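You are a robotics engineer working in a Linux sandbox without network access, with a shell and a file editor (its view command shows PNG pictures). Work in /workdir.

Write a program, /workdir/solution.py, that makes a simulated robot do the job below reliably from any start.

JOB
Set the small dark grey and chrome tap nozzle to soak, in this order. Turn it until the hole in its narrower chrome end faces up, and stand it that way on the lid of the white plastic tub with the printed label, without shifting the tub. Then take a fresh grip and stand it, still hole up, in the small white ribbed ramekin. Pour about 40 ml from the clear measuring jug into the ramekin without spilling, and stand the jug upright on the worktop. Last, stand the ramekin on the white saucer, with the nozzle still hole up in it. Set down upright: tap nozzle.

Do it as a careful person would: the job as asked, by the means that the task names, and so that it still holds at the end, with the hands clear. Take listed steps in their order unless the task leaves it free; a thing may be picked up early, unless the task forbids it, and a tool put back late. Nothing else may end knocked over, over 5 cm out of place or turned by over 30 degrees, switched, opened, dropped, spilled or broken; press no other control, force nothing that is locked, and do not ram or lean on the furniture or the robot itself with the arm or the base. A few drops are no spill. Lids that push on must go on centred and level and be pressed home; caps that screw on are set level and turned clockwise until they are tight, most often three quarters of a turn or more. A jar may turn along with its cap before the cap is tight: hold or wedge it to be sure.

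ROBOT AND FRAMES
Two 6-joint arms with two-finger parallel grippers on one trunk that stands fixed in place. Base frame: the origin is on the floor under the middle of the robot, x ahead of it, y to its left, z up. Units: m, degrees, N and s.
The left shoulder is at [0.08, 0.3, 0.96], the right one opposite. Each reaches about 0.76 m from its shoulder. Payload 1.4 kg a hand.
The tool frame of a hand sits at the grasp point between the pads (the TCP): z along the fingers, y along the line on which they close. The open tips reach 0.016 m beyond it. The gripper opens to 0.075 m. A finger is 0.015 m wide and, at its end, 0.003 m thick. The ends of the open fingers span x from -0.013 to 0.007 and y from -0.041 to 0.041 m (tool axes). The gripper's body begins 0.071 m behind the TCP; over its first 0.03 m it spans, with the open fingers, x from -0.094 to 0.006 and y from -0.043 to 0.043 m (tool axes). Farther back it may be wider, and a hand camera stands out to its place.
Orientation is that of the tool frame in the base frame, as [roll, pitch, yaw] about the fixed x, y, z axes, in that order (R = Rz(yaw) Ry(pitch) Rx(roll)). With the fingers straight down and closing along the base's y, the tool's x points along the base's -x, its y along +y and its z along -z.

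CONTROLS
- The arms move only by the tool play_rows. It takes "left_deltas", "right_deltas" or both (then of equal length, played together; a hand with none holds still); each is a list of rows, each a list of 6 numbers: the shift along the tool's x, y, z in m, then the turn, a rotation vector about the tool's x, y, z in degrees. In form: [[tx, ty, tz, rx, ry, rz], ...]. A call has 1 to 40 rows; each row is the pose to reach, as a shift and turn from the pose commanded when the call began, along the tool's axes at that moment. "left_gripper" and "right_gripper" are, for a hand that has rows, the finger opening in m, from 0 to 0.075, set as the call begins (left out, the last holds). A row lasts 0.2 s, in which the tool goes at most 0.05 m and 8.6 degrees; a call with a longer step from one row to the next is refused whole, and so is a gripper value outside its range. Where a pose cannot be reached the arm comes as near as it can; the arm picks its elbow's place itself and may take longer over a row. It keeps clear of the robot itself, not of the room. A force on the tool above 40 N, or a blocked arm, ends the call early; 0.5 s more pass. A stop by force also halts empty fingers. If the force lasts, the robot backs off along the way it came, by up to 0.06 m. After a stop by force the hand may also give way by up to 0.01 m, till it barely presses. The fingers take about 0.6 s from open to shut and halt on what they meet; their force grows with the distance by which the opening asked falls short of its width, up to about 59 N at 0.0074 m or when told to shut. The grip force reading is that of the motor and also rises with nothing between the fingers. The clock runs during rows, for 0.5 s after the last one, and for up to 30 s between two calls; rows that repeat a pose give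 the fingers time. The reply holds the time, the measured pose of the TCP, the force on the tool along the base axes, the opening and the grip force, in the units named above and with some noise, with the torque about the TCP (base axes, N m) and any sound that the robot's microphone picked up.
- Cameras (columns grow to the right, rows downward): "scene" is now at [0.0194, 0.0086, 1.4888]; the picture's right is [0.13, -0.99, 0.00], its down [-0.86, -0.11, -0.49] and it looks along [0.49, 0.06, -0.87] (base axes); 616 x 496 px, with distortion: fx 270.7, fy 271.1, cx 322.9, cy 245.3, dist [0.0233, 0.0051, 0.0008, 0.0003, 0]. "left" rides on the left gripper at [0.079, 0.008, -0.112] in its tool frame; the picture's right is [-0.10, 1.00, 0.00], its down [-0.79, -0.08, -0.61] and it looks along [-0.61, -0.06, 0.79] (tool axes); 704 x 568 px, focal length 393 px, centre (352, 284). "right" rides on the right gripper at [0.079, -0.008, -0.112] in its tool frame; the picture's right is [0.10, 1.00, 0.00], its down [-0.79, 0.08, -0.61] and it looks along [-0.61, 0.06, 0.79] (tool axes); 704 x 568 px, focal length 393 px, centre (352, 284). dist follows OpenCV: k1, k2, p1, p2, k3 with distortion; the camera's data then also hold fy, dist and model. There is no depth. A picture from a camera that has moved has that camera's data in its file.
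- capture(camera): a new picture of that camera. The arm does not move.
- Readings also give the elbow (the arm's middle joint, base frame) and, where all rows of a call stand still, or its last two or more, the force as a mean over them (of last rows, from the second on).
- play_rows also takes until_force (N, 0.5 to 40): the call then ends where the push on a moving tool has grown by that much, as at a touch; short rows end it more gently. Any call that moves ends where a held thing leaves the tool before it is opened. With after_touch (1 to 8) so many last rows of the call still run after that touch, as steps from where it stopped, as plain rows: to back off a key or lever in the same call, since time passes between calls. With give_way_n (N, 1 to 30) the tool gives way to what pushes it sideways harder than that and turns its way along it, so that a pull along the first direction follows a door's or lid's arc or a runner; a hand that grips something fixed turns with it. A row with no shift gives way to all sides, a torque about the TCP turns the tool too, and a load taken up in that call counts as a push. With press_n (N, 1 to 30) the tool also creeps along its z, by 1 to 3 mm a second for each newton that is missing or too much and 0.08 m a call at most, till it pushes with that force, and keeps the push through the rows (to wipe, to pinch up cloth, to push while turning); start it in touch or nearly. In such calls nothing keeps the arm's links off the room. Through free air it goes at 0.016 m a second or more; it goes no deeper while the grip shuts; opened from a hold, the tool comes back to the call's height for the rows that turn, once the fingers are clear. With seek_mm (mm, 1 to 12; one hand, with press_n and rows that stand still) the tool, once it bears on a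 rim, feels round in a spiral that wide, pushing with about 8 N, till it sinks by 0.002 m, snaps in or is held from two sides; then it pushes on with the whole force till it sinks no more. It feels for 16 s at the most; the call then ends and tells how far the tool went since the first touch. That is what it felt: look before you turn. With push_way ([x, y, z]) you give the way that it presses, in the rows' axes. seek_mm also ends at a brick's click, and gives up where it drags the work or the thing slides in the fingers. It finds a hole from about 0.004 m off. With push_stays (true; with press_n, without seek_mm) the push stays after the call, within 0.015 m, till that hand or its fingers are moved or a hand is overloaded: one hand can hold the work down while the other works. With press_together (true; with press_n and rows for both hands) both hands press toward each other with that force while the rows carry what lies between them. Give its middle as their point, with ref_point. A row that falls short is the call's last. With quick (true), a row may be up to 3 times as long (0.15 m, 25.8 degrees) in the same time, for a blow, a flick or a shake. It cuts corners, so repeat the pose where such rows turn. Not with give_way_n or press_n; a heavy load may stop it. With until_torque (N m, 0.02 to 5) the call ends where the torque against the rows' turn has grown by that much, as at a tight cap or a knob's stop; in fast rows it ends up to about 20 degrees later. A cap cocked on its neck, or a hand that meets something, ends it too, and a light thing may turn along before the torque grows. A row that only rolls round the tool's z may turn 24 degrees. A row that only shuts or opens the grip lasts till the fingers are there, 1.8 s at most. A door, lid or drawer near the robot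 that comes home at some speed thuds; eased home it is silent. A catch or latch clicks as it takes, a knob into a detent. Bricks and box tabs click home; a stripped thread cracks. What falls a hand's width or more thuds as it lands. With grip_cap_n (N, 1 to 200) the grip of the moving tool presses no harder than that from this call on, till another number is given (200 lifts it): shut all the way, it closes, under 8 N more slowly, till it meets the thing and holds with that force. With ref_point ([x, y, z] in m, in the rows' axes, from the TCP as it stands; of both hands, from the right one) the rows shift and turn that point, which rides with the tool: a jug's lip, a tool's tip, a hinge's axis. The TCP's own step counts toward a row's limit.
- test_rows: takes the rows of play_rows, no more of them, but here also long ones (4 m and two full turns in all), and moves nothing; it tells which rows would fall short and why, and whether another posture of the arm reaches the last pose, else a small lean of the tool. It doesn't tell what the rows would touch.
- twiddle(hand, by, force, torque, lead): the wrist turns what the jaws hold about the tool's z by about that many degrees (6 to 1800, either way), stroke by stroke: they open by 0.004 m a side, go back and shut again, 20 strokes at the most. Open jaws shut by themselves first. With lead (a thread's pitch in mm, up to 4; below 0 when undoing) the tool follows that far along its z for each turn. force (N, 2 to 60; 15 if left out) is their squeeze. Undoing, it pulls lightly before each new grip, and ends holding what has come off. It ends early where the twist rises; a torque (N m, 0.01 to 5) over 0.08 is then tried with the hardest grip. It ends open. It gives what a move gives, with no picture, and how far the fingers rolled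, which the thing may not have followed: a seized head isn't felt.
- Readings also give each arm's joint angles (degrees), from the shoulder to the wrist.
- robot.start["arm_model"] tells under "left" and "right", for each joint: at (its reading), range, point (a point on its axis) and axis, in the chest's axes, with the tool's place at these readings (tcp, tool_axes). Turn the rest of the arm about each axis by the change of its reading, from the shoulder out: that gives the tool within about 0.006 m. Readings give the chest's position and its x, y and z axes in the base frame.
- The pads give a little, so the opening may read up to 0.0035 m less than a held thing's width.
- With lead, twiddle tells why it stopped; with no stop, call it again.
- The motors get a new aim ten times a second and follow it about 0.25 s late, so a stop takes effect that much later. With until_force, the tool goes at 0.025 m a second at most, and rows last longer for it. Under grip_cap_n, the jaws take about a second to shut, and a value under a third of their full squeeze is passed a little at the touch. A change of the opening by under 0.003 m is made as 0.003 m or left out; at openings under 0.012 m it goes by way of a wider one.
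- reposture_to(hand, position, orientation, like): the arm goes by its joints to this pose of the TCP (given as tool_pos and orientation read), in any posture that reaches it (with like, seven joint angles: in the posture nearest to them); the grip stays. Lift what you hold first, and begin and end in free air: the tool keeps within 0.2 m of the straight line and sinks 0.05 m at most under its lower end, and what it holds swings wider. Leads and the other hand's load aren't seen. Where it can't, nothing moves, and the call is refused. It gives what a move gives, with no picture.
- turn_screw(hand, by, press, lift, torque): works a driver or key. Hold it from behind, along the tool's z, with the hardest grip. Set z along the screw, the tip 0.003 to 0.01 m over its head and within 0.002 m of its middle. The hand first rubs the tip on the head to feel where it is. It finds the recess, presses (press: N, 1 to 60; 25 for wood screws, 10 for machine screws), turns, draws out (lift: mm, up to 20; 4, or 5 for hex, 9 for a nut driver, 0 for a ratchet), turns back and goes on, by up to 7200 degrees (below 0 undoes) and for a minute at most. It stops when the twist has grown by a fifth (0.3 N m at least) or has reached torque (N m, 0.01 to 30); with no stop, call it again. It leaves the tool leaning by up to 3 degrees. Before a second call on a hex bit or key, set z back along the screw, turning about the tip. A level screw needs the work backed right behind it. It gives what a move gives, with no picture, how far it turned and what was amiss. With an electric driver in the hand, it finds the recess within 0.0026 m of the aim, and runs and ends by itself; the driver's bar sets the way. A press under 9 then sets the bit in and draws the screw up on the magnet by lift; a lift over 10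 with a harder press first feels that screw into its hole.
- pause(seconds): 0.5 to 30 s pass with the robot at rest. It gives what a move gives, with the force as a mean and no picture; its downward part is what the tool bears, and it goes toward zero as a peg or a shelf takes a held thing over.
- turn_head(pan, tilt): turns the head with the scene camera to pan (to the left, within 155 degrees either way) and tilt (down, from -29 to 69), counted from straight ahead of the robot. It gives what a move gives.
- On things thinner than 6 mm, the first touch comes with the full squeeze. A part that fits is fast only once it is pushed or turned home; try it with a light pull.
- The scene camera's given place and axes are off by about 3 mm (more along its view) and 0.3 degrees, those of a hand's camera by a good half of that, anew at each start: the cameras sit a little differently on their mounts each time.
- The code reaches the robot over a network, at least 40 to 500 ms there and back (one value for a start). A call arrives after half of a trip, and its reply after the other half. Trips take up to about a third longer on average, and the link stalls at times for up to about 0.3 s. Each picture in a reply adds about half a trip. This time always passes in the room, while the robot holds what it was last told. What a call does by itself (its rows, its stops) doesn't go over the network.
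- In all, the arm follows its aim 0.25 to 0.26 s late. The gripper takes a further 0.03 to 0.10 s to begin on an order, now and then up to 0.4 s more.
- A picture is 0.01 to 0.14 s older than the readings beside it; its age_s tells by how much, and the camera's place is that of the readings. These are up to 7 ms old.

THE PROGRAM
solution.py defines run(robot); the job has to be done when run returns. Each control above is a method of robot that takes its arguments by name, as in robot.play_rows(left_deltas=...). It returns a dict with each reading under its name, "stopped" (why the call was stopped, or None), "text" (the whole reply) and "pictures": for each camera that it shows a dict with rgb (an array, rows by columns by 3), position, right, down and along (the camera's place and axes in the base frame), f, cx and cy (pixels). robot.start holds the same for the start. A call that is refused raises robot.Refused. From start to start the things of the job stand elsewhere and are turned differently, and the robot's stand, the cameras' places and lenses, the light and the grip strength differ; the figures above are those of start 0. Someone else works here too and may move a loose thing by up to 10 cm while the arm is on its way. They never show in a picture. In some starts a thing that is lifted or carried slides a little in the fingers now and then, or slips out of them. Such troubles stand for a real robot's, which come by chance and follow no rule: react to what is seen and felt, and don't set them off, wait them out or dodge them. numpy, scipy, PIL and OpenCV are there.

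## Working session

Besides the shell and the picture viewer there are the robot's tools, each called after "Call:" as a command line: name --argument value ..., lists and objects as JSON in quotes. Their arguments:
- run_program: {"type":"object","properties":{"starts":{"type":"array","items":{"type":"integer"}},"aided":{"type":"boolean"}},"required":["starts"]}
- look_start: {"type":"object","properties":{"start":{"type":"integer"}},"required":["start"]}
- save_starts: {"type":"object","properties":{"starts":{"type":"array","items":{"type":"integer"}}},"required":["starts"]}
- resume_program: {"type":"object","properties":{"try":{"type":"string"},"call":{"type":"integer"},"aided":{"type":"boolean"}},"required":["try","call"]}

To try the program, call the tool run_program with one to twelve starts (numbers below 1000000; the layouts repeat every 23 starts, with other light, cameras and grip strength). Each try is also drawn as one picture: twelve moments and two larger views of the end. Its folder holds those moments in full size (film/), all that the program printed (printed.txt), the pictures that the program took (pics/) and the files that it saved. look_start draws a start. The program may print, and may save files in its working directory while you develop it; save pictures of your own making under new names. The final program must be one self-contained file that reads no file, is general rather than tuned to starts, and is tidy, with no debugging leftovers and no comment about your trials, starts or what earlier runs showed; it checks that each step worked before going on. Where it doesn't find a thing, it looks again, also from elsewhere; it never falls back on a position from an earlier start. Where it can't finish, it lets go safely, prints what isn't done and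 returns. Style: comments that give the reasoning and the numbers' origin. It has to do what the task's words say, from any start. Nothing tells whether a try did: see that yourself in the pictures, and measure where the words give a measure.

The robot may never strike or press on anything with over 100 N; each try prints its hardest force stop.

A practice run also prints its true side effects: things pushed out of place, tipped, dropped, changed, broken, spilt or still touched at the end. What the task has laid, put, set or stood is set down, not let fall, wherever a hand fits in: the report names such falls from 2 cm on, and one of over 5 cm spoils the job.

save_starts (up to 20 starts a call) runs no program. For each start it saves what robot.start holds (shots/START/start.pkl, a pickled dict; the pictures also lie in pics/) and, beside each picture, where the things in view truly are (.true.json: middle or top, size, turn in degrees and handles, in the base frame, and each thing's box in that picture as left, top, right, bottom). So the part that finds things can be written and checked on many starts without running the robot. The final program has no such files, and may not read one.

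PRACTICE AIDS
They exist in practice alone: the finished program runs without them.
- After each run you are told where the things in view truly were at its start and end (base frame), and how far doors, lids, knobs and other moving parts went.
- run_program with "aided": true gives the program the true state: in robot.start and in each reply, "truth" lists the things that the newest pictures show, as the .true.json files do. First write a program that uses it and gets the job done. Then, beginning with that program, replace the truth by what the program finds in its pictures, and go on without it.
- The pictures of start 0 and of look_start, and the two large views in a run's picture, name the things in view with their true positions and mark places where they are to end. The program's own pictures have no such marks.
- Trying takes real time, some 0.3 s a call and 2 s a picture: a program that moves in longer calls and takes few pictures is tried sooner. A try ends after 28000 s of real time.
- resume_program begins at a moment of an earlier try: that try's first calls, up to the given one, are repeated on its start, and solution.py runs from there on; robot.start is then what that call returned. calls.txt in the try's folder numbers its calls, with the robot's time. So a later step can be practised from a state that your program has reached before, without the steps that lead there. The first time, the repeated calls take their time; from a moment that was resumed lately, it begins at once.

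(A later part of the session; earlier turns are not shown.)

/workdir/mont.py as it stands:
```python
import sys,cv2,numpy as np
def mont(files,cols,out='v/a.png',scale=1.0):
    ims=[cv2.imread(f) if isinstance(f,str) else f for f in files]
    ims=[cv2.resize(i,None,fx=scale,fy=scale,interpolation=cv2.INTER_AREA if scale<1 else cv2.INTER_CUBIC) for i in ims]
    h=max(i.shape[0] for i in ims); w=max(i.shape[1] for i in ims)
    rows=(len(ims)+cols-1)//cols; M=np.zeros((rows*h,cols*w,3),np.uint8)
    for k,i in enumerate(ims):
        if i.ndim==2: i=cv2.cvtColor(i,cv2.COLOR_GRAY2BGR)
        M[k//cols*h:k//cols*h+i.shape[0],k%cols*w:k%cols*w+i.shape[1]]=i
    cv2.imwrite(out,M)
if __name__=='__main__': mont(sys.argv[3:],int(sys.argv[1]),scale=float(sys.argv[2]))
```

```bash
cd /workdir; cat src/p4b_find.py src/p5_motion.py
```

```text
# ---------------------------------------------------------------- finding things
# An outline is swept over many places for a rough score; the best few are then fitted properly.

def places_about(middle, half, step):
    """A level grid of places; `half` is its half width, or a pair of them."""
    x, y = grid(*(np.arange(-h, h + step / 2, step) for h in np.broadcast_to(half, 2)))
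    return middle + np.column_stack([x, y, 0 * x])


def pixel_size(view, point):
    return np.linalg.norm(point - origin(view.pose)) / view.focal[0]


def slopes(view, sigma):
    """Steps in brightness as a field of gradients, scaled so that a doubling gives about 0.3."""
    smooth = blur(np.log(view.grey + 20), sigma) * sigma
    return np.dstack([np.gradient(smooth, axis=1), np.gradient(smooth, axis=0)]) * view.free[..., None]


def ridges(view, sigma):
    """Thin light lines as a field that gives their strength when dotted with squares(normal)."""
    down, right = np.gradient(blur(np.log(view.grey + 20), sigma))
    field = -sigma ** 2 * np.dstack([np.gradient(right, axis=1), np.gradient(right, axis=0), np.gradient(down, axis=0)])
    return field * (view.free / (1 + (sigma * np.hypot(down, right) / 0.06) ** 2))[..., None]  # a step is no line


def squares(normals):
    x, y = np.moveaxis(normals, -1, 0)
    return np.stack([x * x, 2 * x * y, y * y], -1)


def sweep(view, field, points, weights, places, cap, shape=np.positive):
    """The mean response of an outline at each place; the cap keeps a few strong edges from winning."""
    responses = ((sample(field, view.project(points + chunk[:, None])) * weights).sum(-1)
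                 for chunk in np.array_split(places, len(places) // 10000 + 1))
    return np.concatenate([np.clip(shape(response) / cap, -1, 1).mean(-1) for response in responses])


def peaks(places, score, count, apart):
    score, found = score.copy(), []
    for _ in range(count):
        found.append(places[score.argmax()])
        score[np.linalg.norm(places - found[-1], axis=1) < apart] = -np.inf
    return found


def find_white(world, view, name, middle, half):
    """Seek a white thing on the worktop. Tells whether it was found."""
    step = 0.004
    places = places_about(middle, half, step)
    for other in set(world.floor) & set(RINGS) - {name}:  # it can't stand inside another
        apart = RINGS[name][0][0] + RINGS[other][0][0] - 0.01
        places = places[np.linalg.norm((places - world.where(other))[:, :2], axis=1) > apart]
    top = circle(*RINGS[name][-1], 32)
    field = slopes(view, max(1.2, 0.7 * step / pixel_size(view, middle)))
    score = sweep(view, field, top, loop_normals(view.project(top + middle)), places, 0.2)
    best = 0.75, None  # a new place needs better proof than a known one
    for place in peaks(places, score, 6, 0.02):
        if not view.in_front(top + place):
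            continue
        start = np.append(np.zeros(6), place)
        spread = np.diag(np.append(six(0.002, 0.1 * DEG), [0.01] * 3) ** 2)
        z, _, support = fit(lambda z: world.traces(view, [name], z), start, spread, (8, 5, 3, 3))
        if share(support, name, 26) > best[0]:
            best = share(support, name, 26), z[6:8]
    if best[1] is not None:
        world.put(name, best[1])
    return best[1] is not None


def find_nozzle(world, view, middle, half, lying):
    """Seek the nozzle about a point of what bears it. Returns its best place, with the share of it that fits."""
    step = 0.002
    places = places_about(middle, half, step)
    field = slopes(view, max(1.0, 0.6 * step / pixel_size(view, middle)))
    world.lying, world.floor["nozzle"] = lying, middle[2]
    turns = np.arange(-180, 180, 10) * DEG if lying else np.zeros(1)
    scores = []
    for angle in turns:
        pose = world.standing("nozzle", np.append(middle[:2], angle))
        points, normals, _, _ = outline_of("nozzle", view, pose)
        every = slice(None, None, len(points) // 40 + 1)
        scores.append(sweep(view, field, carry(pose, points[every]) - middle, normals[every], places, 0.1, np.abs))
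    # A turn counts as the way that it moves the nozzle's ends.
    trials = np.vstack([np.column_stack([places[:, :2], np.tile(0.02 * level(a)[:2], (len(places), 1))]) for a in turns])
    best = 0.0, None
    for trial in peaks(trials, np.concatenate(scores), 6, 0.008):
        start = np.concatenate([np.zeros(6), trial[:2], [azimuth_of(trial[2:])]])
        spread = np.diag(np.append(six(0.0005, 0.05 * DEG), [0.004, 0.004, 0.15]) ** 2)
        z, _, support = fit(lambda z: world.traces(view, ["nozzle"], z), start, spread, (6, 4, 3, 3))
        if share(support, "nozzle", 36) > best[0]:
            best = share(support, "nozzle", 36), z[6:]
    del world.floor["nozzle"]
    return best


DEBUG = False


# ---- the jug: its rim shows as a thin light line, its scale as red print

def rim_trace(view, pose_of, z):
    def pixels(z):
        return view.project(carry(pose_of(z), JUG_RIM))

    uv = pixels(z)
    clear = sample(view.free, uv) > 0
    return Trace("rim", view, lambda z: pixels(z)[clear], loop_normals(uv)[clear], "line", 5.0)


def find_rim(view, middle, half):
    """The place of the jug's foot that suits its round rim best, and a score from 0 to 1."""
    step = 0.0025
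    places = places_about(middle, half, step)
    rim = circle(JUG_RADIUS, JUG_HEIGHT, 48)
    field = ridges(view, max(0.9, 0.6 * step / pixel_size(view, middle + JUG_HEIGHT * Z)))
    score = sweep(view, field, rim, squares(loop_normals(view.project(rim + middle))), places, 0.02)
    return places[score.argmax()], score.max()


TURNS = np.arange(-180, 180, 4) * DEG


def turn_votes(view, foot):
    """For each of TURNS, how strongly spout, handle and scale speak for it, in standard deviations."""
    poses = shift(foot) @ spin(Z, TURNS)
    field = ridges(view, max(0.9, 0.001 / pixel_size(view, foot)))

    def lines(points):
        uv = view.project(carry(poses, points))
        normals = across(np.gradient(uv, axis=1).reshape(-1, 2)).reshape(uv.shape)
        return np.clip((sample(field, uv) * squares(normals)).sum(-1), -0.03, 0.03).mean(-1)

    bulge = JUG_RIM[np.abs(AROUND) < 1.3 * SPOUT_WIDTH]
    spout = lines(bulge) - lines(unit(bulge * [1, 1, 0]) * JUG_RADIUS + JUG_HEIGHT * Z)
    red, green, blue = np.moveaxis(np.log(view.rgb + 20), -1, 0)
    redness = red - np.maximum(green, blue)
    redness = np.clip(redness - blur(redness, 6) - 0.04, 0, 0.15) * view.free
    around, height = grid(np.arange(-110, -69, 2) * DEG, np.arange(0.02, 0.125, 0.002))
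    marks = level(around) * np.interp(height, [0, JUG_HEIGHT], [JUG_FOOT, JUG_RADIUS])[:, None] + height[:, None] * Z
    scale = sample(redness, view.project(carry(poses, marks))).mean(-1)
    return spout, scale


# ---------------------------------------------------------------- moving
# The joints are springs with friction, so a command has to lead the posture that is wanted:
# by the load's torque over the stiffness, by the friction in the direction of travel, and by
# whatever else the last move showed. Both figures were fitted to commands against readings.

STIFFNESS = np.array([80, 80, 80, 10, 10, 10])  # N m a radian
FRICTION = np.array([0.2, 0.22, 0.35, 0.4, 0.35, 0.3]) * DEG
BRISK, CALM, GENTLE = (0.03, 6 * DEG), (0.012, 3 * DEG), (0.004, 1.5 * DEG)  # the most that a row goes
PARKED = np.array([-85, -10, 85, 70, 90, 0]) * DEG  # swung outward, out of the head's view
ALOFT = WORKTOP + 0.2  # a hand above this clears the jug, the tallest thing about
OTHER = {"left": "right", "right": "left"}


class Trouble(Exception):
    """A step did not work out; the text tells why."""


def paced(path, pace):
    """Rows along a path of poses, which speed up and slow down smoothly."""
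    steps = difference(path[1:], path[:-1])
    costs = np.maximum(np.linalg.norm(steps[:, :3], axis=1) / pace[0], np.linalg.norm(steps[:, 3:], axis=1) / pace[1])
    walked = np.append(0, np.cumsum(costs + 1e-9))
    ramp = min(3, int(walked[-1]))  # rows of speeding up, and as many of slowing down
    count = int(np.ceil(walked[-1])) + ramp
    speeds = np.minimum(np.minimum(np.arange(1, count + 1), np.arange(count, 0, -1)), ramp + 1)
    places = np.interp(np.cumsum(speeds) / speeds.sum() * walked[-1], walked, np.arange(len(path)))
    before = np.minimum(places.astype(int), len(steps) - 1)
    return nudge(path[before], steps[before] * (places - before)[:, None])


def apart(body, other):
    """The least distance between two sets of balls; the first may be a stack of sets."""
    (centres, radii), (places, sizes) = body, other
    least = np.inf
    for place, size in zip(places, sizes):
        least = np.minimum(least, (np.linalg.norm(centres - place, axis=-1) - radii).min(-1) - size)
    return least


def raised_by(height, pose):
    return shift(np.asarray(height, float)[..., None] * Z) @ pose


def drawn_back(distance, tool):
    return tool @ shift(-np.asarray(distance, float)[..., None] * Z)


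class Rig:
    """The robot, moved in true poses: the world model turns them into what the arms should read."""

    def __init__(self, robot):
        self.robot = robot
        self.readings = dict(robot.start)
        self.world = World({hand: inverse(self.read(hand)) @ View(hand, robot.start["pictures"][hand]).given
                            for hand in SIDE})
        self.aim = {hand: self.q(hand) for hand in SIDE}  # the last command, as joint angles
        self.heading = {hand: np.zeros(6) for hand in SIDE}  # the way that each joint last went
        self.rest = {hand: np.zeros(6) for hand in SIDE}  # the lead that load and friction don't explain
        self.held = {}  # hand: (name of the thing, its pose in the tool frame)
        self.source = {}  # hand: where its load stood, and how wide the fingers were open round it

    def call(self, control, **arguments):
        reply = getattr(self.robot, control)(**arguments)
        self.readings.update(reply)
        return reply

    def q(self, hand):
        return np.array(self.readings[hand + "_joint angles"])[JOINTS] * DEG

    def gap(self, hand):
        return self.readings[hand + "_finger_gap"]

    def read(self, hand):
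        angles = np.array(self.readings[hand + "_orientation"]) * DEG
        return shift(self.readings[hand + "_tool_pos"]) @ spin(Z, angles[2]) @ spin(Y, angles[1]) @ spin(X, angles[0])

    def tool(self, hand):
        return self.world.arm(hand, self.q(hand))[0]

    def load(self, hand):
        """The pose of what a hand holds."""
        return self.tool(hand) @ self.held[hand][1]

    # ---- rows

    def sag(self, hand, q):
        if hand not in self.held:
            return 0 * q
        name, hold = self.held[hand]
        weight, middle = WEIGHTS[name]
        nearby = q[..., None, :] + 1e-4 * np.vstack([np.zeros(6), np.eye(6)])
        heights = origin(forward(hand, nearby)[0] @ hold @ shift(middle * Z))[..., 2]
        return weight * (heights[..., 1:] - heights[..., :1]) / 1e-4 / STIFFNESS

    def command(self, hand, aims, pace, gap=None):
        """Play rows through the given aims. Rows count from the last command, so that is kept track of."""
        path = forward(hand, np.vstack([self.aim[hand], aims]))[0]
        base, rows = path[0], paced(path, pace)
        for first in range(0, len(rows), 40):
            deltas = inverse(base) @ rows[first:first + 40]
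            arguments = {hand + "_deltas": np.hstack([origin(deltas), rotvec_of(deltas) / DEG]).tolist()}
            if gap is not None:
                arguments[hand + "_gripper"] = gap
            stopped = self.call("play_rows", **arguments)["stopped"]
            if stopped:
                self.aim[hand] = self.q(hand)  # a stop makes the measured pose the command
                self.heading[hand], self.rest[hand] = np.zeros((2, 6))
                raise Trouble(f"the {hand} arm was stopped: {stopped}")
            base = base @ deltas[-1]
        self.aim[hand] = aims[-1]

    def play(self, hand, way, pace, gap=None, learn=True):
        """Run through joint readings. `learn` takes the miss at the end into the lead of the next move."""
        last = way[-1] - np.vstack([self.q(hand), way])[-6:][0]
        self.heading[hand] = np.where(np.abs(last) > 0.1 * DEG, np.sign(last), self.heading[hand])
        self.command(hand, way + self.sag(hand, way) + FRICTION * self.heading[hand] + self.rest[hand], pace, gap)
        if learn:
            self.rest[hand] = self.rest[hand] + way[-1] - self.q(hand)

    def follow(self, hand, path, pace=CALM, **options):
        if self.world.ease(hand, path).min() < -DEG:
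            raise Trouble(f"the {hand} arm can't reach where it has to")
        self.play(hand, self.world.readings_for(hand, path)[0], pace, **options)

    def slide(self, hand, goal, pace=CALM, **options):
        """Go straight to a pose."""
        self.follow(hand, blend(self.tool(hand), goal, 9)[1:], pace, **options)

    def settle(self, hand, goal, within=0.002, tries=4):
        """Correct what sag and friction leave of the way to a pose."""
        for _ in range(tries):
            miss = difference(goal, self.tool(hand))
            if np.linalg.norm(miss[:3]) < within and np.linalg.norm(miss[3:]) < within / 0.1:
                break
            self.slide(hand, goal, GENTLE)

    def grip(self, hand, gap, force=200):
        self.call("play_rows", **{hand + "_deltas": [[0.0] * 6] * 2, hand + "_gripper": gap, "grip_cap_n": force})

    # ---- keeping clear

    def body(self, hand, q, gap, load=None):
        """An arm with its hand and load, as the centres and radii of balls."""
        tool, joints = self.world.arm(hand, q)
        parts = hand_balls(gap)
        if load:
            name, hold = load
            parts = np.vstack([parts, np.column_stack([carry(hold, LOADS[name][:, :3]), LOADS[name][:, 3]])])
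        centres, radii = arm_balls(joints)
        return np.concatenate([carry(tool, parts[:, :3]), centres], -2), np.append(parts[:, 3], radii)

    def parked(self, hand):
        return np.abs(self.q(hand) - PARKED).max() < 10 * DEG

    def room(self, hand, q, gap, load=None, ignore=()):
        """How far an arm at the readings q stays from the things, the worktop and the other arm."""
        body = self.body(hand, q, gap, load)
        room = self.world.room(*body, ignore)
        other = OTHER[hand]
        if not self.parked(other):
            room = np.minimum(room, apart(body, self.body(other, self.q(other), self.gap(other), self.held.get(other))))
        return room

    def comfort(self, hand, poses, gap, wanted, ignore=()):
        """1 for poses with 15 degrees left at each joint and the wanted room; below 0 for impossible ones."""
        score = np.minimum(self.world.ease(hand, poses) / (15 * DEG), 1.0)
        able = score > 0
        if able.any():
            room = self.room(hand, self.world.readings_for(hand, poses[able])[0], gap, None, ignore)
            score[able] = np.minimum(score[able], room / wanted)
        return score

    # ---- ways through the room

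    def go(self, hand, ways, pace, gap=None):
        """Take the first of several ways that keeps 3 cm clear, but for its ends, or else the clearest."""
        best = np.inf, None
        for way in ways:
            room = self.room(hand, way, max(self.gap(hand), gap or 0), self.held.get(hand))
            gone = np.append(0, np.cumsum(np.abs(np.diff(way, axis=0)).max(1)))
            wanted = np.minimum(0.03, np.minimum(room[0] + 0.06 * gone, room[-1] + 0.06 * (gone[-1] - gone)))
            lack = (wanted - room).max()
            if lack < best[0]:
                best = lack, way
            if lack < 0.004:
                break
        if best[0] > 0.022:
            raise Trouble(f"the {hand} arm finds no clear way")
        self.play(hand, best[1], pace, gap)

    def tipped_back(self, hand, q, height):
        """The posture with the shoulder tipped back until the hand and its load are above a height."""
        postures = q - np.arange(0, max(q[1] - LOWEST[1] - 8 * DEG, DEG), 2 * DEG)[:, None] * np.eye(6)[1]
        centres, radii = self.body(hand, postures, OPEN, self.held.get(hand))
        lowest = (centres[..., 2] - radii)[:, :-6].min(-1)  # the last six balls are the arm's
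        return postures[np.argmax(np.minimum(lowest, height))]

    def swing(self, hand, goal, pace=BRISK, gap=None):
        """Go by the joints to a posture, lifting the arm over whatever is in the way."""
        def ways(start):
            for height in (0, *(ALOFT + np.arange(-0.1, 0.11, 0.04))):
                corners = [start, self.tipped_back(hand, start, height), self.tipped_back(hand, goal, height), goal]
                yield np.vstack([np.linspace(a, b, 20) for a, b in zip(corners, corners[1:]) if (a != b).any()])

        self.rest[hand] = np.zeros(6)
        self.go(hand, ways(self.q(hand)), pace, gap)

    def travel(self, hand, goal, pace=BRISK, gap=None):
        self.swing(hand, self.world.readings_for(hand, goal)[0], pace, gap)

    def ferry(self, hand, goal, pace=CALM):
        """Carry a load without tilting it: up, across and down, no higher than need be."""
        def ways(start):
            for top in max(start[2, 3], goal[2, 3]) + np.arange(0, 0.17, 0.02):
                corners = [start, raised_by(top - start[2, 3], start), raised_by(top - goal[2, 3], goal), goal]
                path = np.concatenate([blend(a, b, 16) for a, b in zip(corners, corners[1:]) if not np.allclose(a, b)])
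                if self.world.ease(hand, path).min() > 0:
                    yield self.world.readings_for(hand, path)[0]

        self.go(hand, ways(self.tool(hand)), pace)

    def park(self, hand):
        if not self.parked(hand):
            self.swing(hand, PARKED)

    # ---- taking and setting down

    def take(self, hand, name, width, force, hold=None):
        """Shut the fingers on a part of known width."""
        self.source[hand] = self.world.pose(name), self.gap(hand)
        self.grip(hand, 0.0, force)
        if DEBUG: print('gap', self.gap(hand), SHOW(name))
        if abs(self.gap(hand) - width) > 0.004:
            self.grip(hand, self.source[hand][1])
            raise Trouble(f"the fingers missed the {name}")
        self.held[hand] = name, inverse(self.tool(hand)) @ self.world.pose(name) if hold is None else hold
        del self.world.floor[name]

    def set_down(self, hand, goal, floor):
        """Lower a load till it stands, the tool being expected at `goal` then, and let go of it."""
        self.slide(hand, raised_by(0.022, goal))
        self.settle(hand, raised_by(0.022, goal), 0.004)
        self.slide(hand, raised_by(0.012, goal), GENTLE)
        self.settle(hand, raised_by(0.012, goal))
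        # The force readings are too rough to feel this. But the arm is soft, so it simply stays
        # behind its command once the load stands.
        name, hold = self.held[hand]
        for height in np.arange(0.006, -0.027, -0.004):
            self.follow(hand, raised_by([height], goal), GENTLE, learn=False)
            lag = self.load(hand)[2, 3] - raised_by(height, goal @ hold)[2, 3]
            if lag > 0.006:
                break
        else:
            raise Trouble(f"the {name} met nothing to stand on")
        # Slacken the arm first, or it would spring when the fingers open.
        stood = self.load(hand)
        del self.held[hand]
        self.heading[hand], self.rest[hand] = np.zeros((2, 6))
        self.play(hand, self.q(hand)[None], GENTLE, learn=False)
        self.grip(hand, self.source[hand][1] + 0.004)
        if DEBUG: print('stood', origin(stood), angle_between(stood[:3, 2], Z) / DEG, SHOW(name))
        self.world.put(name, [*stood[:2, 3], azimuth_of(stood[:3, 0])], floor)

    def withdraw(self, hand, distance=0.05):
        """Take the open hand off a thing: straight back, or more upward if the arm can't do that."""
        tool = self.tool(hand)
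        ways = unit(-tool[:3, 2] + np.array([0, 0.5, 1, 3])[:, None] * Z)
        paths = shift(ways[:, None] * np.linspace(0, distance, 9)[1:, None]) @ tool
        able = np.cumprod(self.world.ease(hand, paths) > 0, -1).sum(-1)
        if able.max():
            self.follow(hand, paths[able.argmax(), :able.max()])

    # ---- pictures

    def view(self, camera):
        """A new picture, with the robot's own parts and its loads masked out."""
        view = View(camera, self.call("capture", camera=camera)["pictures"][camera])
        view.q = None if camera == "scene" else self.q(camera)
        view.pose = self.world.camera(view, self.world.x)
        for hand in SIDE:
            tool, joints = self.world.arm(hand, self.q(hand))
            parts = [carry(tool, part) for part in hand_parts(self.gap(hand))]
            if hand != camera:
                cube = 0.045 * np.stack(grid([-1, 1], [-1, 1], [-1, 1]), -1)
                chain = [arm_base(hand), *joints, origin(tool @ shift([-0.044, 0, -0.11]))]
                parts += [np.vstack([a + cube, b + cube]) for a, b in zip(chain, chain[1:])]
            for part in parts:
                view.free &= 1 - view.cover(part, 5)
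        view.with_loads = view.free.copy()
        for hand, (name, _) in self.held.items():
            view.free &= 1 - view.cover(carry(self.load(hand), BODIES[name][::4]), 8)
        return view

    def vantages(self, hand, target, distance, pitch, azimuth=None):
        """Tool poses whose camera looks at a point, and how far each is from the one asked for."""
        if azimuth is None:
            azimuth = azimuth_of(target - arm_base(hand))
        aside, steeper, farther = grid(np.arange(-60, 61, 15) * DEG, np.arange(-18, 37, 6) * DEG, [0, 0.04, 0.08, 0.14])
        ray = np.array([-0.3, 0, 0.954])  # the middle of the picture's part that the fingers leave free
        eye = origin(self.world.mounts[hand]) + (distance + farther[:, None]) * ray
        poses = shift(target) @ pointing(azimuth + aside, pitch + steeper) @ shift(-eye)
        return poses, 0.3 * np.abs(aside) + np.abs(steeper) + 2.5 * farther

    def look(self, hand, target, distance, pitch=25 * DEG, azimuth=None):
        """Bring a hand's camera before a point and take a picture."""
        poses, cost = self.vantages(hand, target, distance, pitch, azimuth)
        comfort = self.comfort(hand, poses, OPEN, 0.07)
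        if comfort.max() < 0.3:
            raise Trouble(f"the {hand} hand can't get a view")
        self.travel(hand, poses[np.argmin(cost + 10 * np.maximum(0.5 - comfort, 0))], gap=OPEN)
        return self.view(hand)
```

```bash
cd /workdir; cat src/p6_nozzle.py harness.py e5.py dev.py
```

```text
# ---------------------------------------------------------------- keeping track of the white things

WORK_AREA = np.array([0.6, -0.05, WORKTOP]), (0.3, 0.52)  # middle and half widths of the worktop within reach
MOVED = 0.13  # someone may shift a thing by 10 cm


def seat(world, name):
    """The middle of the surface on which a white thing bears another."""
    return world.where(name) + SEATS[name] * Z


def survey(rig, names):
    """Seek white things with the head, the idle arms being out of its view."""
    world = rig.world
    for hand in set(SIDE) - set(rig.held):
        rig.park(hand)
    for pan, tilt in ((0, 52), (-15, 44), (15, 44)):
        rig.call("turn_head", pan=pan, tilt=tilt)
        view = rig.view("scene")
        seen = world.see(view)
        names = [name for name in names if not seen.get(name)]
        for name in names:
            world.floor.pop(name, None)
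        names = [name for name in names if not find_white(world, view, name, *WORK_AREA)]
        world.see(view)
        if not names:
            return view
    raise Trouble("can't find the " + " or the ".join(names))


def spot(rig, view, name):
    """Whether a picture shows a white thing, at its place or moved from it."""
    world = rig.world
    return (world.see(view).get(name)
            or find_white(world, view, name, world.where(name), MOVED) and world.see(view).get(name))


def visit(rig, hand, name, distance=0.25, pitch=25 * DEG):
    """Have a close look at a white thing, wherever it is by now. Returns the picture."""
    for _ in range(3):
        before = rig.world.where(name)
        view = rig.look(hand, before + RINGS[name][-1][1] / 2 * Z, distance, pitch)
        if not spot(rig, view, name):
            survey(rig, [name])
        elif np.linalg.norm(rig.world.where(name) - before) < 0.04:
            return view
    raise Trouble(f"can't get a clear view of the {name}")


def prepare(rig):
    """Clear the head's view, find the white things, and learn how each camera sits."""
    for hand in SIDE:
        rig.play(hand, np.linspace(rig.q(hand), rig.tipped_back(hand, rig.q(hand), ALOFT), 9), BRISK, OPEN)
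        rig.park(hand)
    survey(rig, ["bowl", "saucer", "tub", "ramekin"])  # the large ones first: they could pass for a small one
    for hand in SIDE:
        rig.world.see_fingers(View(hand, rig.call("capture", camera=hand)["pictures"][hand]), rig.gap(hand))


def orient(rig, hand):
    """Learn an arm's errors from a wide view: among several things, one that was moved can't mislead."""
    world = rig.world
    slot = world.slot[hand, "joints"]
    for distance in (0.38, 0.44, 0.34):
        if world.covariance[slot[3], slot[3]] < (1.5 * DEG) ** 2:
            return
        names = ["tub", "saucer", "bowl" if hand == "right" else "ramekin"]
        world.see(rig.look(hand, np.mean([world.where(name) for name in names], 0), distance, 30 * DEG))


# ---------------------------------------------------------------- the nozzle

NOZZLE_GAP = 0.044  # 6 mm to spare on each side of the thread
THREAD = shift(0.047 * Z)  # where the pads take the nozzle


def nozzle_grip(around, pitch, roll):
    """A grip on the thread, in the nozzle's frame. The tips reach 6 mm past the nozzle's axis."""
    return THREAD @ pointing(around, pitch, roll) @ shift(-0.01 * Z)


def locate_nozzle(rig, hand):
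    """Find the nozzle in or on one of the white things, the likeliest first."""
    world = rig.world
    for host in dict.fromkeys([world.host or "bowl", "bowl", "tub", "ramekin", "saucer"]):
        view = visit(rig, hand, host, 0.22, 20 * DEG)
        world.host = host
        half = {"bowl": 0.024, "tub": 0.04, "ramekin": 0.02, "saucer": 0.04}[host]
        found = [(*find_nozzle(world, view, seat(world, host), half, lying), lying) for lying in (False, True)]
        if DEBUG: print('nozzle', host, found)
        fits, place, world.lying = max(found, key=lambda entry: entry[0])
        if fits > 0.65:
            world.put("nozzle", place, seat(world, host)[2])
            world.see(view, "nozzle")
            return
    raise Trouble("can't find the nozzle")


def standing_poses(rig, hand, point, grips):
    """For each grip that points along x, the best tool pose to stand the nozzle at a point, and its comfort."""
    # The nozzle may lean a little as it is let go, if that eases the wrist: it topples only from 35 degrees.
    sides, leans = grid(np.arange(-180, 180, 6) * DEG, np.array([0, 3, 6]) * DEG)
    feet = raised_by(0.018 * np.sin(leans), shift(point) @ spin(Z, sides))
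    poses = feet @ spin(Y, leans) @ grips[:, None]
    ways = np.stack([poses, raised_by(0.05, poses), drawn_back(0.03, poses)], -3)
    comfort = np.minimum(rig.comfort(hand, ways[..., 1:, :, :], NOZZLE_GAP, 0.02, ["nozzle"]).min(-1),
                         rig.comfort(hand, poses, NOZZLE_GAP, 0.008, ["nozzle"]))
    aside = np.abs(wrap(sides - azimuth_of(point - arm_base(hand))))
    best = np.argmax(comfort - 0.1 * aside - 3 * leans, -1)
    return poses[np.arange(len(best)), best], comfort[np.arange(len(best)), best]


def plan_nozzle(rig, hand, point):
    """A grip that suits both taking the nozzle and standing it at a point.

    Returns its comfort, the grip to come with, and the grip as it will be once the jaws have shut.
    """
    world = rig.world
    # In the bowl the hand can only slant with its slim camera side toward the wall, hence both rolls.
    pitch, roll = grid(np.arange(40, 96, 5) * DEG, [0, np.pi]) if world.lying else grid(np.arange(20, 61, 5) * DEG, [0])
    stand = standing_poses(rig, hand, point, nozzle_grip(0 * pitch, pitch, roll))[1]
    if world.lying:  # the jaws turn it into line as they shut, so the hand may come a little askew
        around, skew = grid(np.arange(-42, 43, 3) * DEG, np.array([0, -10, 10]) * DEG)
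    else:
        around, skew = grid(np.arange(-180, 180, 10) * DEG, [0.0])
    nozzle = world.pose("nozzle")
    grips = nozzle_grip(around, pitch[:, None], roll[:, None])
    poses = spin(Z, skew, origin(nozzle @ THREAD)) @ nozzle @ grips
    take = rig.comfort(hand, drawn_back([0, 0.025, 0.05], poses[..., None, :, :]), NOZZLE_GAP, 0.004, ["nozzle"]).min(-1)
    aside = around if world.lying else wrap(azimuth_of(poses[..., :3, 2]) - azimuth_of(origin(nozzle) - arm_base(hand)))
    cost = np.abs(skew) + 0.1 * np.abs(aside) + 0.2 * np.abs(pitch - 35 * DEG)[:, None]
    comfort = np.minimum(take, stand[:, None])
    k, n = np.unravel_index(np.argmax(comfort - cost), cost.shape)
    if DEBUG: print('plan', pitch[k] / DEG, roll[k] / DEG, around[n] / DEG, skew[n] / DEG, take[k, n], stand[k])
    return comfort[k, n], inverse(nozzle) @ poses[k, n], grips[k, n]


def reach_for(rig, hand, name, grip, gap):
    """Bring the open hand to a grip on a thing, checking on the way that the thing is still there."""
    world = rig.world
    planned = world.where(name)
    rig.travel(hand, drawn_back(0.05, world.pose(name) @ grip), gap=gap)
    for distance in (0.02, 0.0):
        seen = world.see(rig.view(hand), name)
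        if DEBUG: print('  reach', seen, (world.where(name) - planned) * 1e3)
        there = seen.get(name, seen.get(world.host, True) if name == "nozzle" else True)
        if not there or np.linalg.norm(world.where(name) - planned) > 0.015:
            raise Trouble(f"the {name} is not where it was")
        goal = drawn_back(distance, world.pose(name) @ grip)
        rig.slide(hand, goal, GENTLE)
        rig.settle(hand, goal, tries=2)
    if DEBUG: d = difference(goal, rig.tool(hand)); print('  at', d[:3] * 1e3, d[3:] / DEG, SHOW(name))


def check_nozzle_hold(rig, hand):
    """Measure how the nozzle sits in the fingers, which may change while it is carried."""
    view = rig.view(hand)
    hold = rig.held[hand][1]
    free, view.free = view.free, view.with_loads
    tool = rig.tool(hand)

    def pose(z):
        return tool @ nudge(hold @ THREAD, z) @ inverse(THREAD)

    def traces(z):
        points, normals, kind, contrast = outline_of("nozzle", view, pose(z))
        clear = sample(view.free, view.project(carry(pose(z), points))) > 0
        return [Trace("nozzle", view, lambda z: view.project(carry(pose(z), points[clear])),
                      normals[clear], kind, contrast, 2.0)]

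    spread = np.array([0.004, 0.001, 0.004, 2 * DEG, 8 * DEG, 2 * DEG])  # it can't leave the pads' plane
    z, _, support = fit(traces, np.zeros(6), np.diag(spread ** 2), (20, 12, 7, 4, 3))
    if DEBUG: print('  hold', z[:3] * 1e3, z[3:] / DEG, support)
    if share(support, "nozzle") > 0.75:
        rig.held[hand] = "nozzle", inverse(tool) @ pose(z)
    view.free = free
    if DEBUG: print('  est', origin(rig.load(hand) @ shift(0.029 * Z)), angle_between(rig.load(hand)[:3, 2], Z) / DEG, SHOW('nozzle'))
    return view


def stand_nozzle(rig, target):
    """Take the nozzle from where it is, and stand it hole up on the tub or in the ramekin."""
    world, hand = rig.world, "right"
    orient(rig, hand)
    visit(rig, hand, target)
    locate_nozzle(rig, hand)
    comfort, grip, aligned = plan_nozzle(rig, hand, seat(world, target))
    if comfort < 0.1:
        raise Trouble("no grip on the nozzle can be reached")
    reach_for(rig, hand, "nozzle", grip, NOZZLE_GAP)
    rig.take(hand, "nozzle", THREAD_WIDTH, 40, inverse(aligned))
    rig.withdraw(hand, 0.04) if world.lying else rig.slide(hand, raised_by(0.03, rig.tool(hand)))

    def standing():
        grip = inverse(rig.held[hand][1])
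        return standing_poses(rig, hand, seat(world, target), (spin(Z, -azimuth_of(grip[:3, 2])) @ grip)[None])[0][0]

    rig.travel(hand, raised_by(0.05, standing()), CALM)
    view = check_nozzle_hold(rig, hand)
    print('over', world.see(view))
    rig.set_down(hand, standing(), seat(world, target)[2])
    world.host, world.lying = target, False
    rig.withdraw(hand)
    print('left', SHOW('nozzle', target))


# ---- development harness (not part of the final program)
import pickle, traceback, builtins
np.set_printoptions(precision=4,suppress=True,linewidth=200)
DEBUG=True
class Logged:
    def __init__(s,robot): s.r=robot; s.start=robot.start; s.Refused=robot.Refused; s.log=[('start',{},s.strip(robot.start))]; s.last=dict(robot.start); s.notes=[]; s.rig=None
    def strip(s,r):
        r=dict(r); r.pop('text',None)
        if r.get('pictures'): r['pictures']={c:{k:v for k,v in p.items() if k!='rgb'} for c,p in r['pictures'].items()}
        return r
    def __getattr__(s,name):
        def f(**kw):
            st=pickle.dumps({k:(v.__dict__ if k=='world' else v) for k,v in s.rig.__dict__.items() if k not in('robot','readings','first_view')}) if s.rig else None
            r=getattr(s.r,name)(**kw); s.log.append((name,kw,{**s.strip(r),'state':st})); s.last.update(r); return r
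        return f
    def tru(s,name,src=None):
        t=[x for x in (src or s.last).get('truth',[]) if x['name']==name and (name=='used saucer' or 'centre' in x)]
        return t[0] if t else None
    def show(s,*names):
        names=[{'nozzle':'tap nozzle','tub':'tub lid','jug':'measuring jug','bowl':'noodle bowl'}.get(n,n) for n in names]
        return ' '.join(f"{n.split()[-1]}:{t['centre']} y{t['yaw']:.0f} t{t['tilt']}" for n in names for t in [s.tru(n)] if t)
_init=Rig.__init__
def _new(self,robot): _init(self,robot); robot.rig=self
Rig.__init__=_new
def logged(job):
    def run(robot):
        global SHOW,print,LOG
        LOG=L=Logged(robot); SHOW=L.show; print=lambda *a:builtins.print(len(L.log)-1,*a)
        try: job(L)
        except Exception: traceback.print_exc(file=__import__('sys').stdout)
        finally: pickle.dump((L.log,L.notes),open('log.pkl','wb'))
    return run
def job(L):
    rig=Rig(L); prepare(rig)
    for t in ('tub','ramekin'):
        for k in range(3):
            try: stand_nozzle(rig,t); break
            except Trouble as e:
                print('TROUBLE',e,SHOW('nozzle'))
                if rig.gap('right')<.01: rig.held.clear()
                if rig.held: raise
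                rig.withdraw('right')
    locate_nozzle(rig,'right'); rig.park('right')
run=logged(job)
import glob,pickle,json,sys,time
for f in sorted(glob.glob('/workdir/src/p*.py')): exec(compile(open(f).read(),f,'exec'))
from mont import mont
np.set_printoptions(precision=4,suppress=True,linewidth=170)
def draw(im,uv,col=(0,255,0),s=1,off=(0,0),r=1):
    for u,v in np.reshape(uv,(-1,2))-off:
        if abs(u)<5000 and abs(v)<5000: cv2.circle(im,(int(round((u+.5)*s-.5)),int(round((v+.5)*s-.5))),r,col,-1)
def bgr(v,g=1): return (255*(v.rgb[...,::-1]/255.)**g).astype(np.uint8).copy()
def load(run): return pickle.load(open(f'/workdir/runs/{run}/log.pkl','rb'))
def tru(r,name):
    t=[x for x in r['truth'] if x['name']==name and (name=='used saucer' or 'centre' in x)]
    return t[0] if t else None
def crop(v,uv,half,size,g=1,pts=(),flip=True):
    c=np.round(uv).astype(int); im=cv2.copyMakeBorder(bgr(v,g),400,400,400,400,0); c=np.clip(c,-200,800); x,y=c-half
    im=cv2.resize(im[y+400:y+400+2*half,x+400:x+400+2*half],(size,size),interpolation=cv2.INTER_CUBIC)
    for p,col in zip(pts,[(0,255,0),(0,0,255),(255,255,0),(255,0,255)]*3): draw(im,p,col,size/(2*half),(x,y))
    return im[::-1,::-1].copy() if flip and v.camera!='scene' else im
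NAMES={'bowl':'noodle bowl','tub':'tub lid','ramekin':'ramekin','saucer':'used saucer','jug':'measuring jug','nozzle':'tap nozzle'}
def tpos(r,n):
    t=tru(r,NAMES[n]) or (tru(r,'saucer') if n=='saucer' else None)
    return None if t is None else np.array(t.get('centre') or t['top'])
def readq(r,h): return np.array(r[h+'_joint angles'])[JOINTS]*DEG
def mkworld(r):
    return World({h:inverse(forward(h,readq(r,h))[0])@View(h,r['pictures'][h]).given for h in SIDE})
def mkview(W,r,mask=True):
    h=list(r['pictures'])[0]; v=View(h,r['pictures'][h])
    if h!='scene':
        v.q=readq(r,h); v.gap=r[h+'_finger_gap']
        if mask:
            for p in hand_parts(v.gap): v.free&=1-v.cover(p,5,W.mount(h))
    v.pose=W.camera(v,W.x)
    return v
def shot(st): return pickle.load(open(f'/workdir/shots/{st}/start.pkl','rb'))
def shot_truth(st):
    T=json.load(open(glob.glob(f"/workdir/shots/{st}/**/*scene.true.json",recursive=True)[0])); return {'truth':T if isinstance(T,list) else T.get('things',T)}
def true_world(st):
    W=mkworld(shot(st)); T=shot_truth(st)
    for n in RINGS:
        p=tpos(T,n)
        if p is None: p=tpos(T,'nozzle')-[.005,-.002,0]
        W.put(n,p[:2])
    j=tru(T,'measuring jug'); yaw=j['yaw']*DEG; W.put('jug',np.r_[(np.array(j['centre'])-.0145*level(np.array(yaw)))[:2],yaw]); return W
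def load2(run):
    """list of (control, args, merged reply with pictures)"""
    import os
    log,notes=pickle.load(open(f'/workdir/runs/{run}/log.pkl','rb')); fs=sorted(f for f in os.listdir(f'/workdir/runs/{run}/pics') if f.endswith('.png'))
    want=sum(len(r.get('pictures') or {}) for _,_,r in log); by={c:[f for f in fs if f.endswith(c+'.png')] for c in('left','right','scene')}
    for c in by:
        n=sum(c in (r.get('pictures') or {}) for _,_,r in log); by[c]=by[c][len(by[c])-n:]
    out=[];m={}
    for name,kw,r in log:
        for c,p in (r.get('pictures') or {}).items(): p['file']=f'/workdir/runs/{run}/pics/'+by[c].pop(0)
        m={**m,**r,'pictures':r.get('pictures') or {}}; out.append((name,kw,m))
    return out,notes
def withpics(r):
    return {**r,'pictures':{c:{**p,'rgb':cv2.imread(p['file'])[...,::-1]} for c,p in r['pictures'].items()}}
def jugpose(t):
    return shift(t['centre'])@spin(Z,t['yaw']*DEG)@spin(Y,-t['tilt']*DEG)@shift([-.0145,0,-.0725])

class FakeRobot:
    def __init__(s,start): s.start=start
def rig_at(L,i):
    """rig with the state just before call i+1, and the readings of call i"""
    rig=Rig(FakeRobot(withpics(L[0][2]))); st=pickle.loads(L[min(i+1,len(L)-1)][2]['state'])
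    rig.world.__dict__.update(st.pop('world')); rig.__dict__.update(st); rig.readings=dict(L[i][2]); return rig
def view_at(L,i,rig=None):
    rig=rig or rig_at(L,i-1); r=withpics(L[i][2]); rig.robot.capture=lambda camera:r; return rig,rig.view(list(r['pictures'])[0])
```

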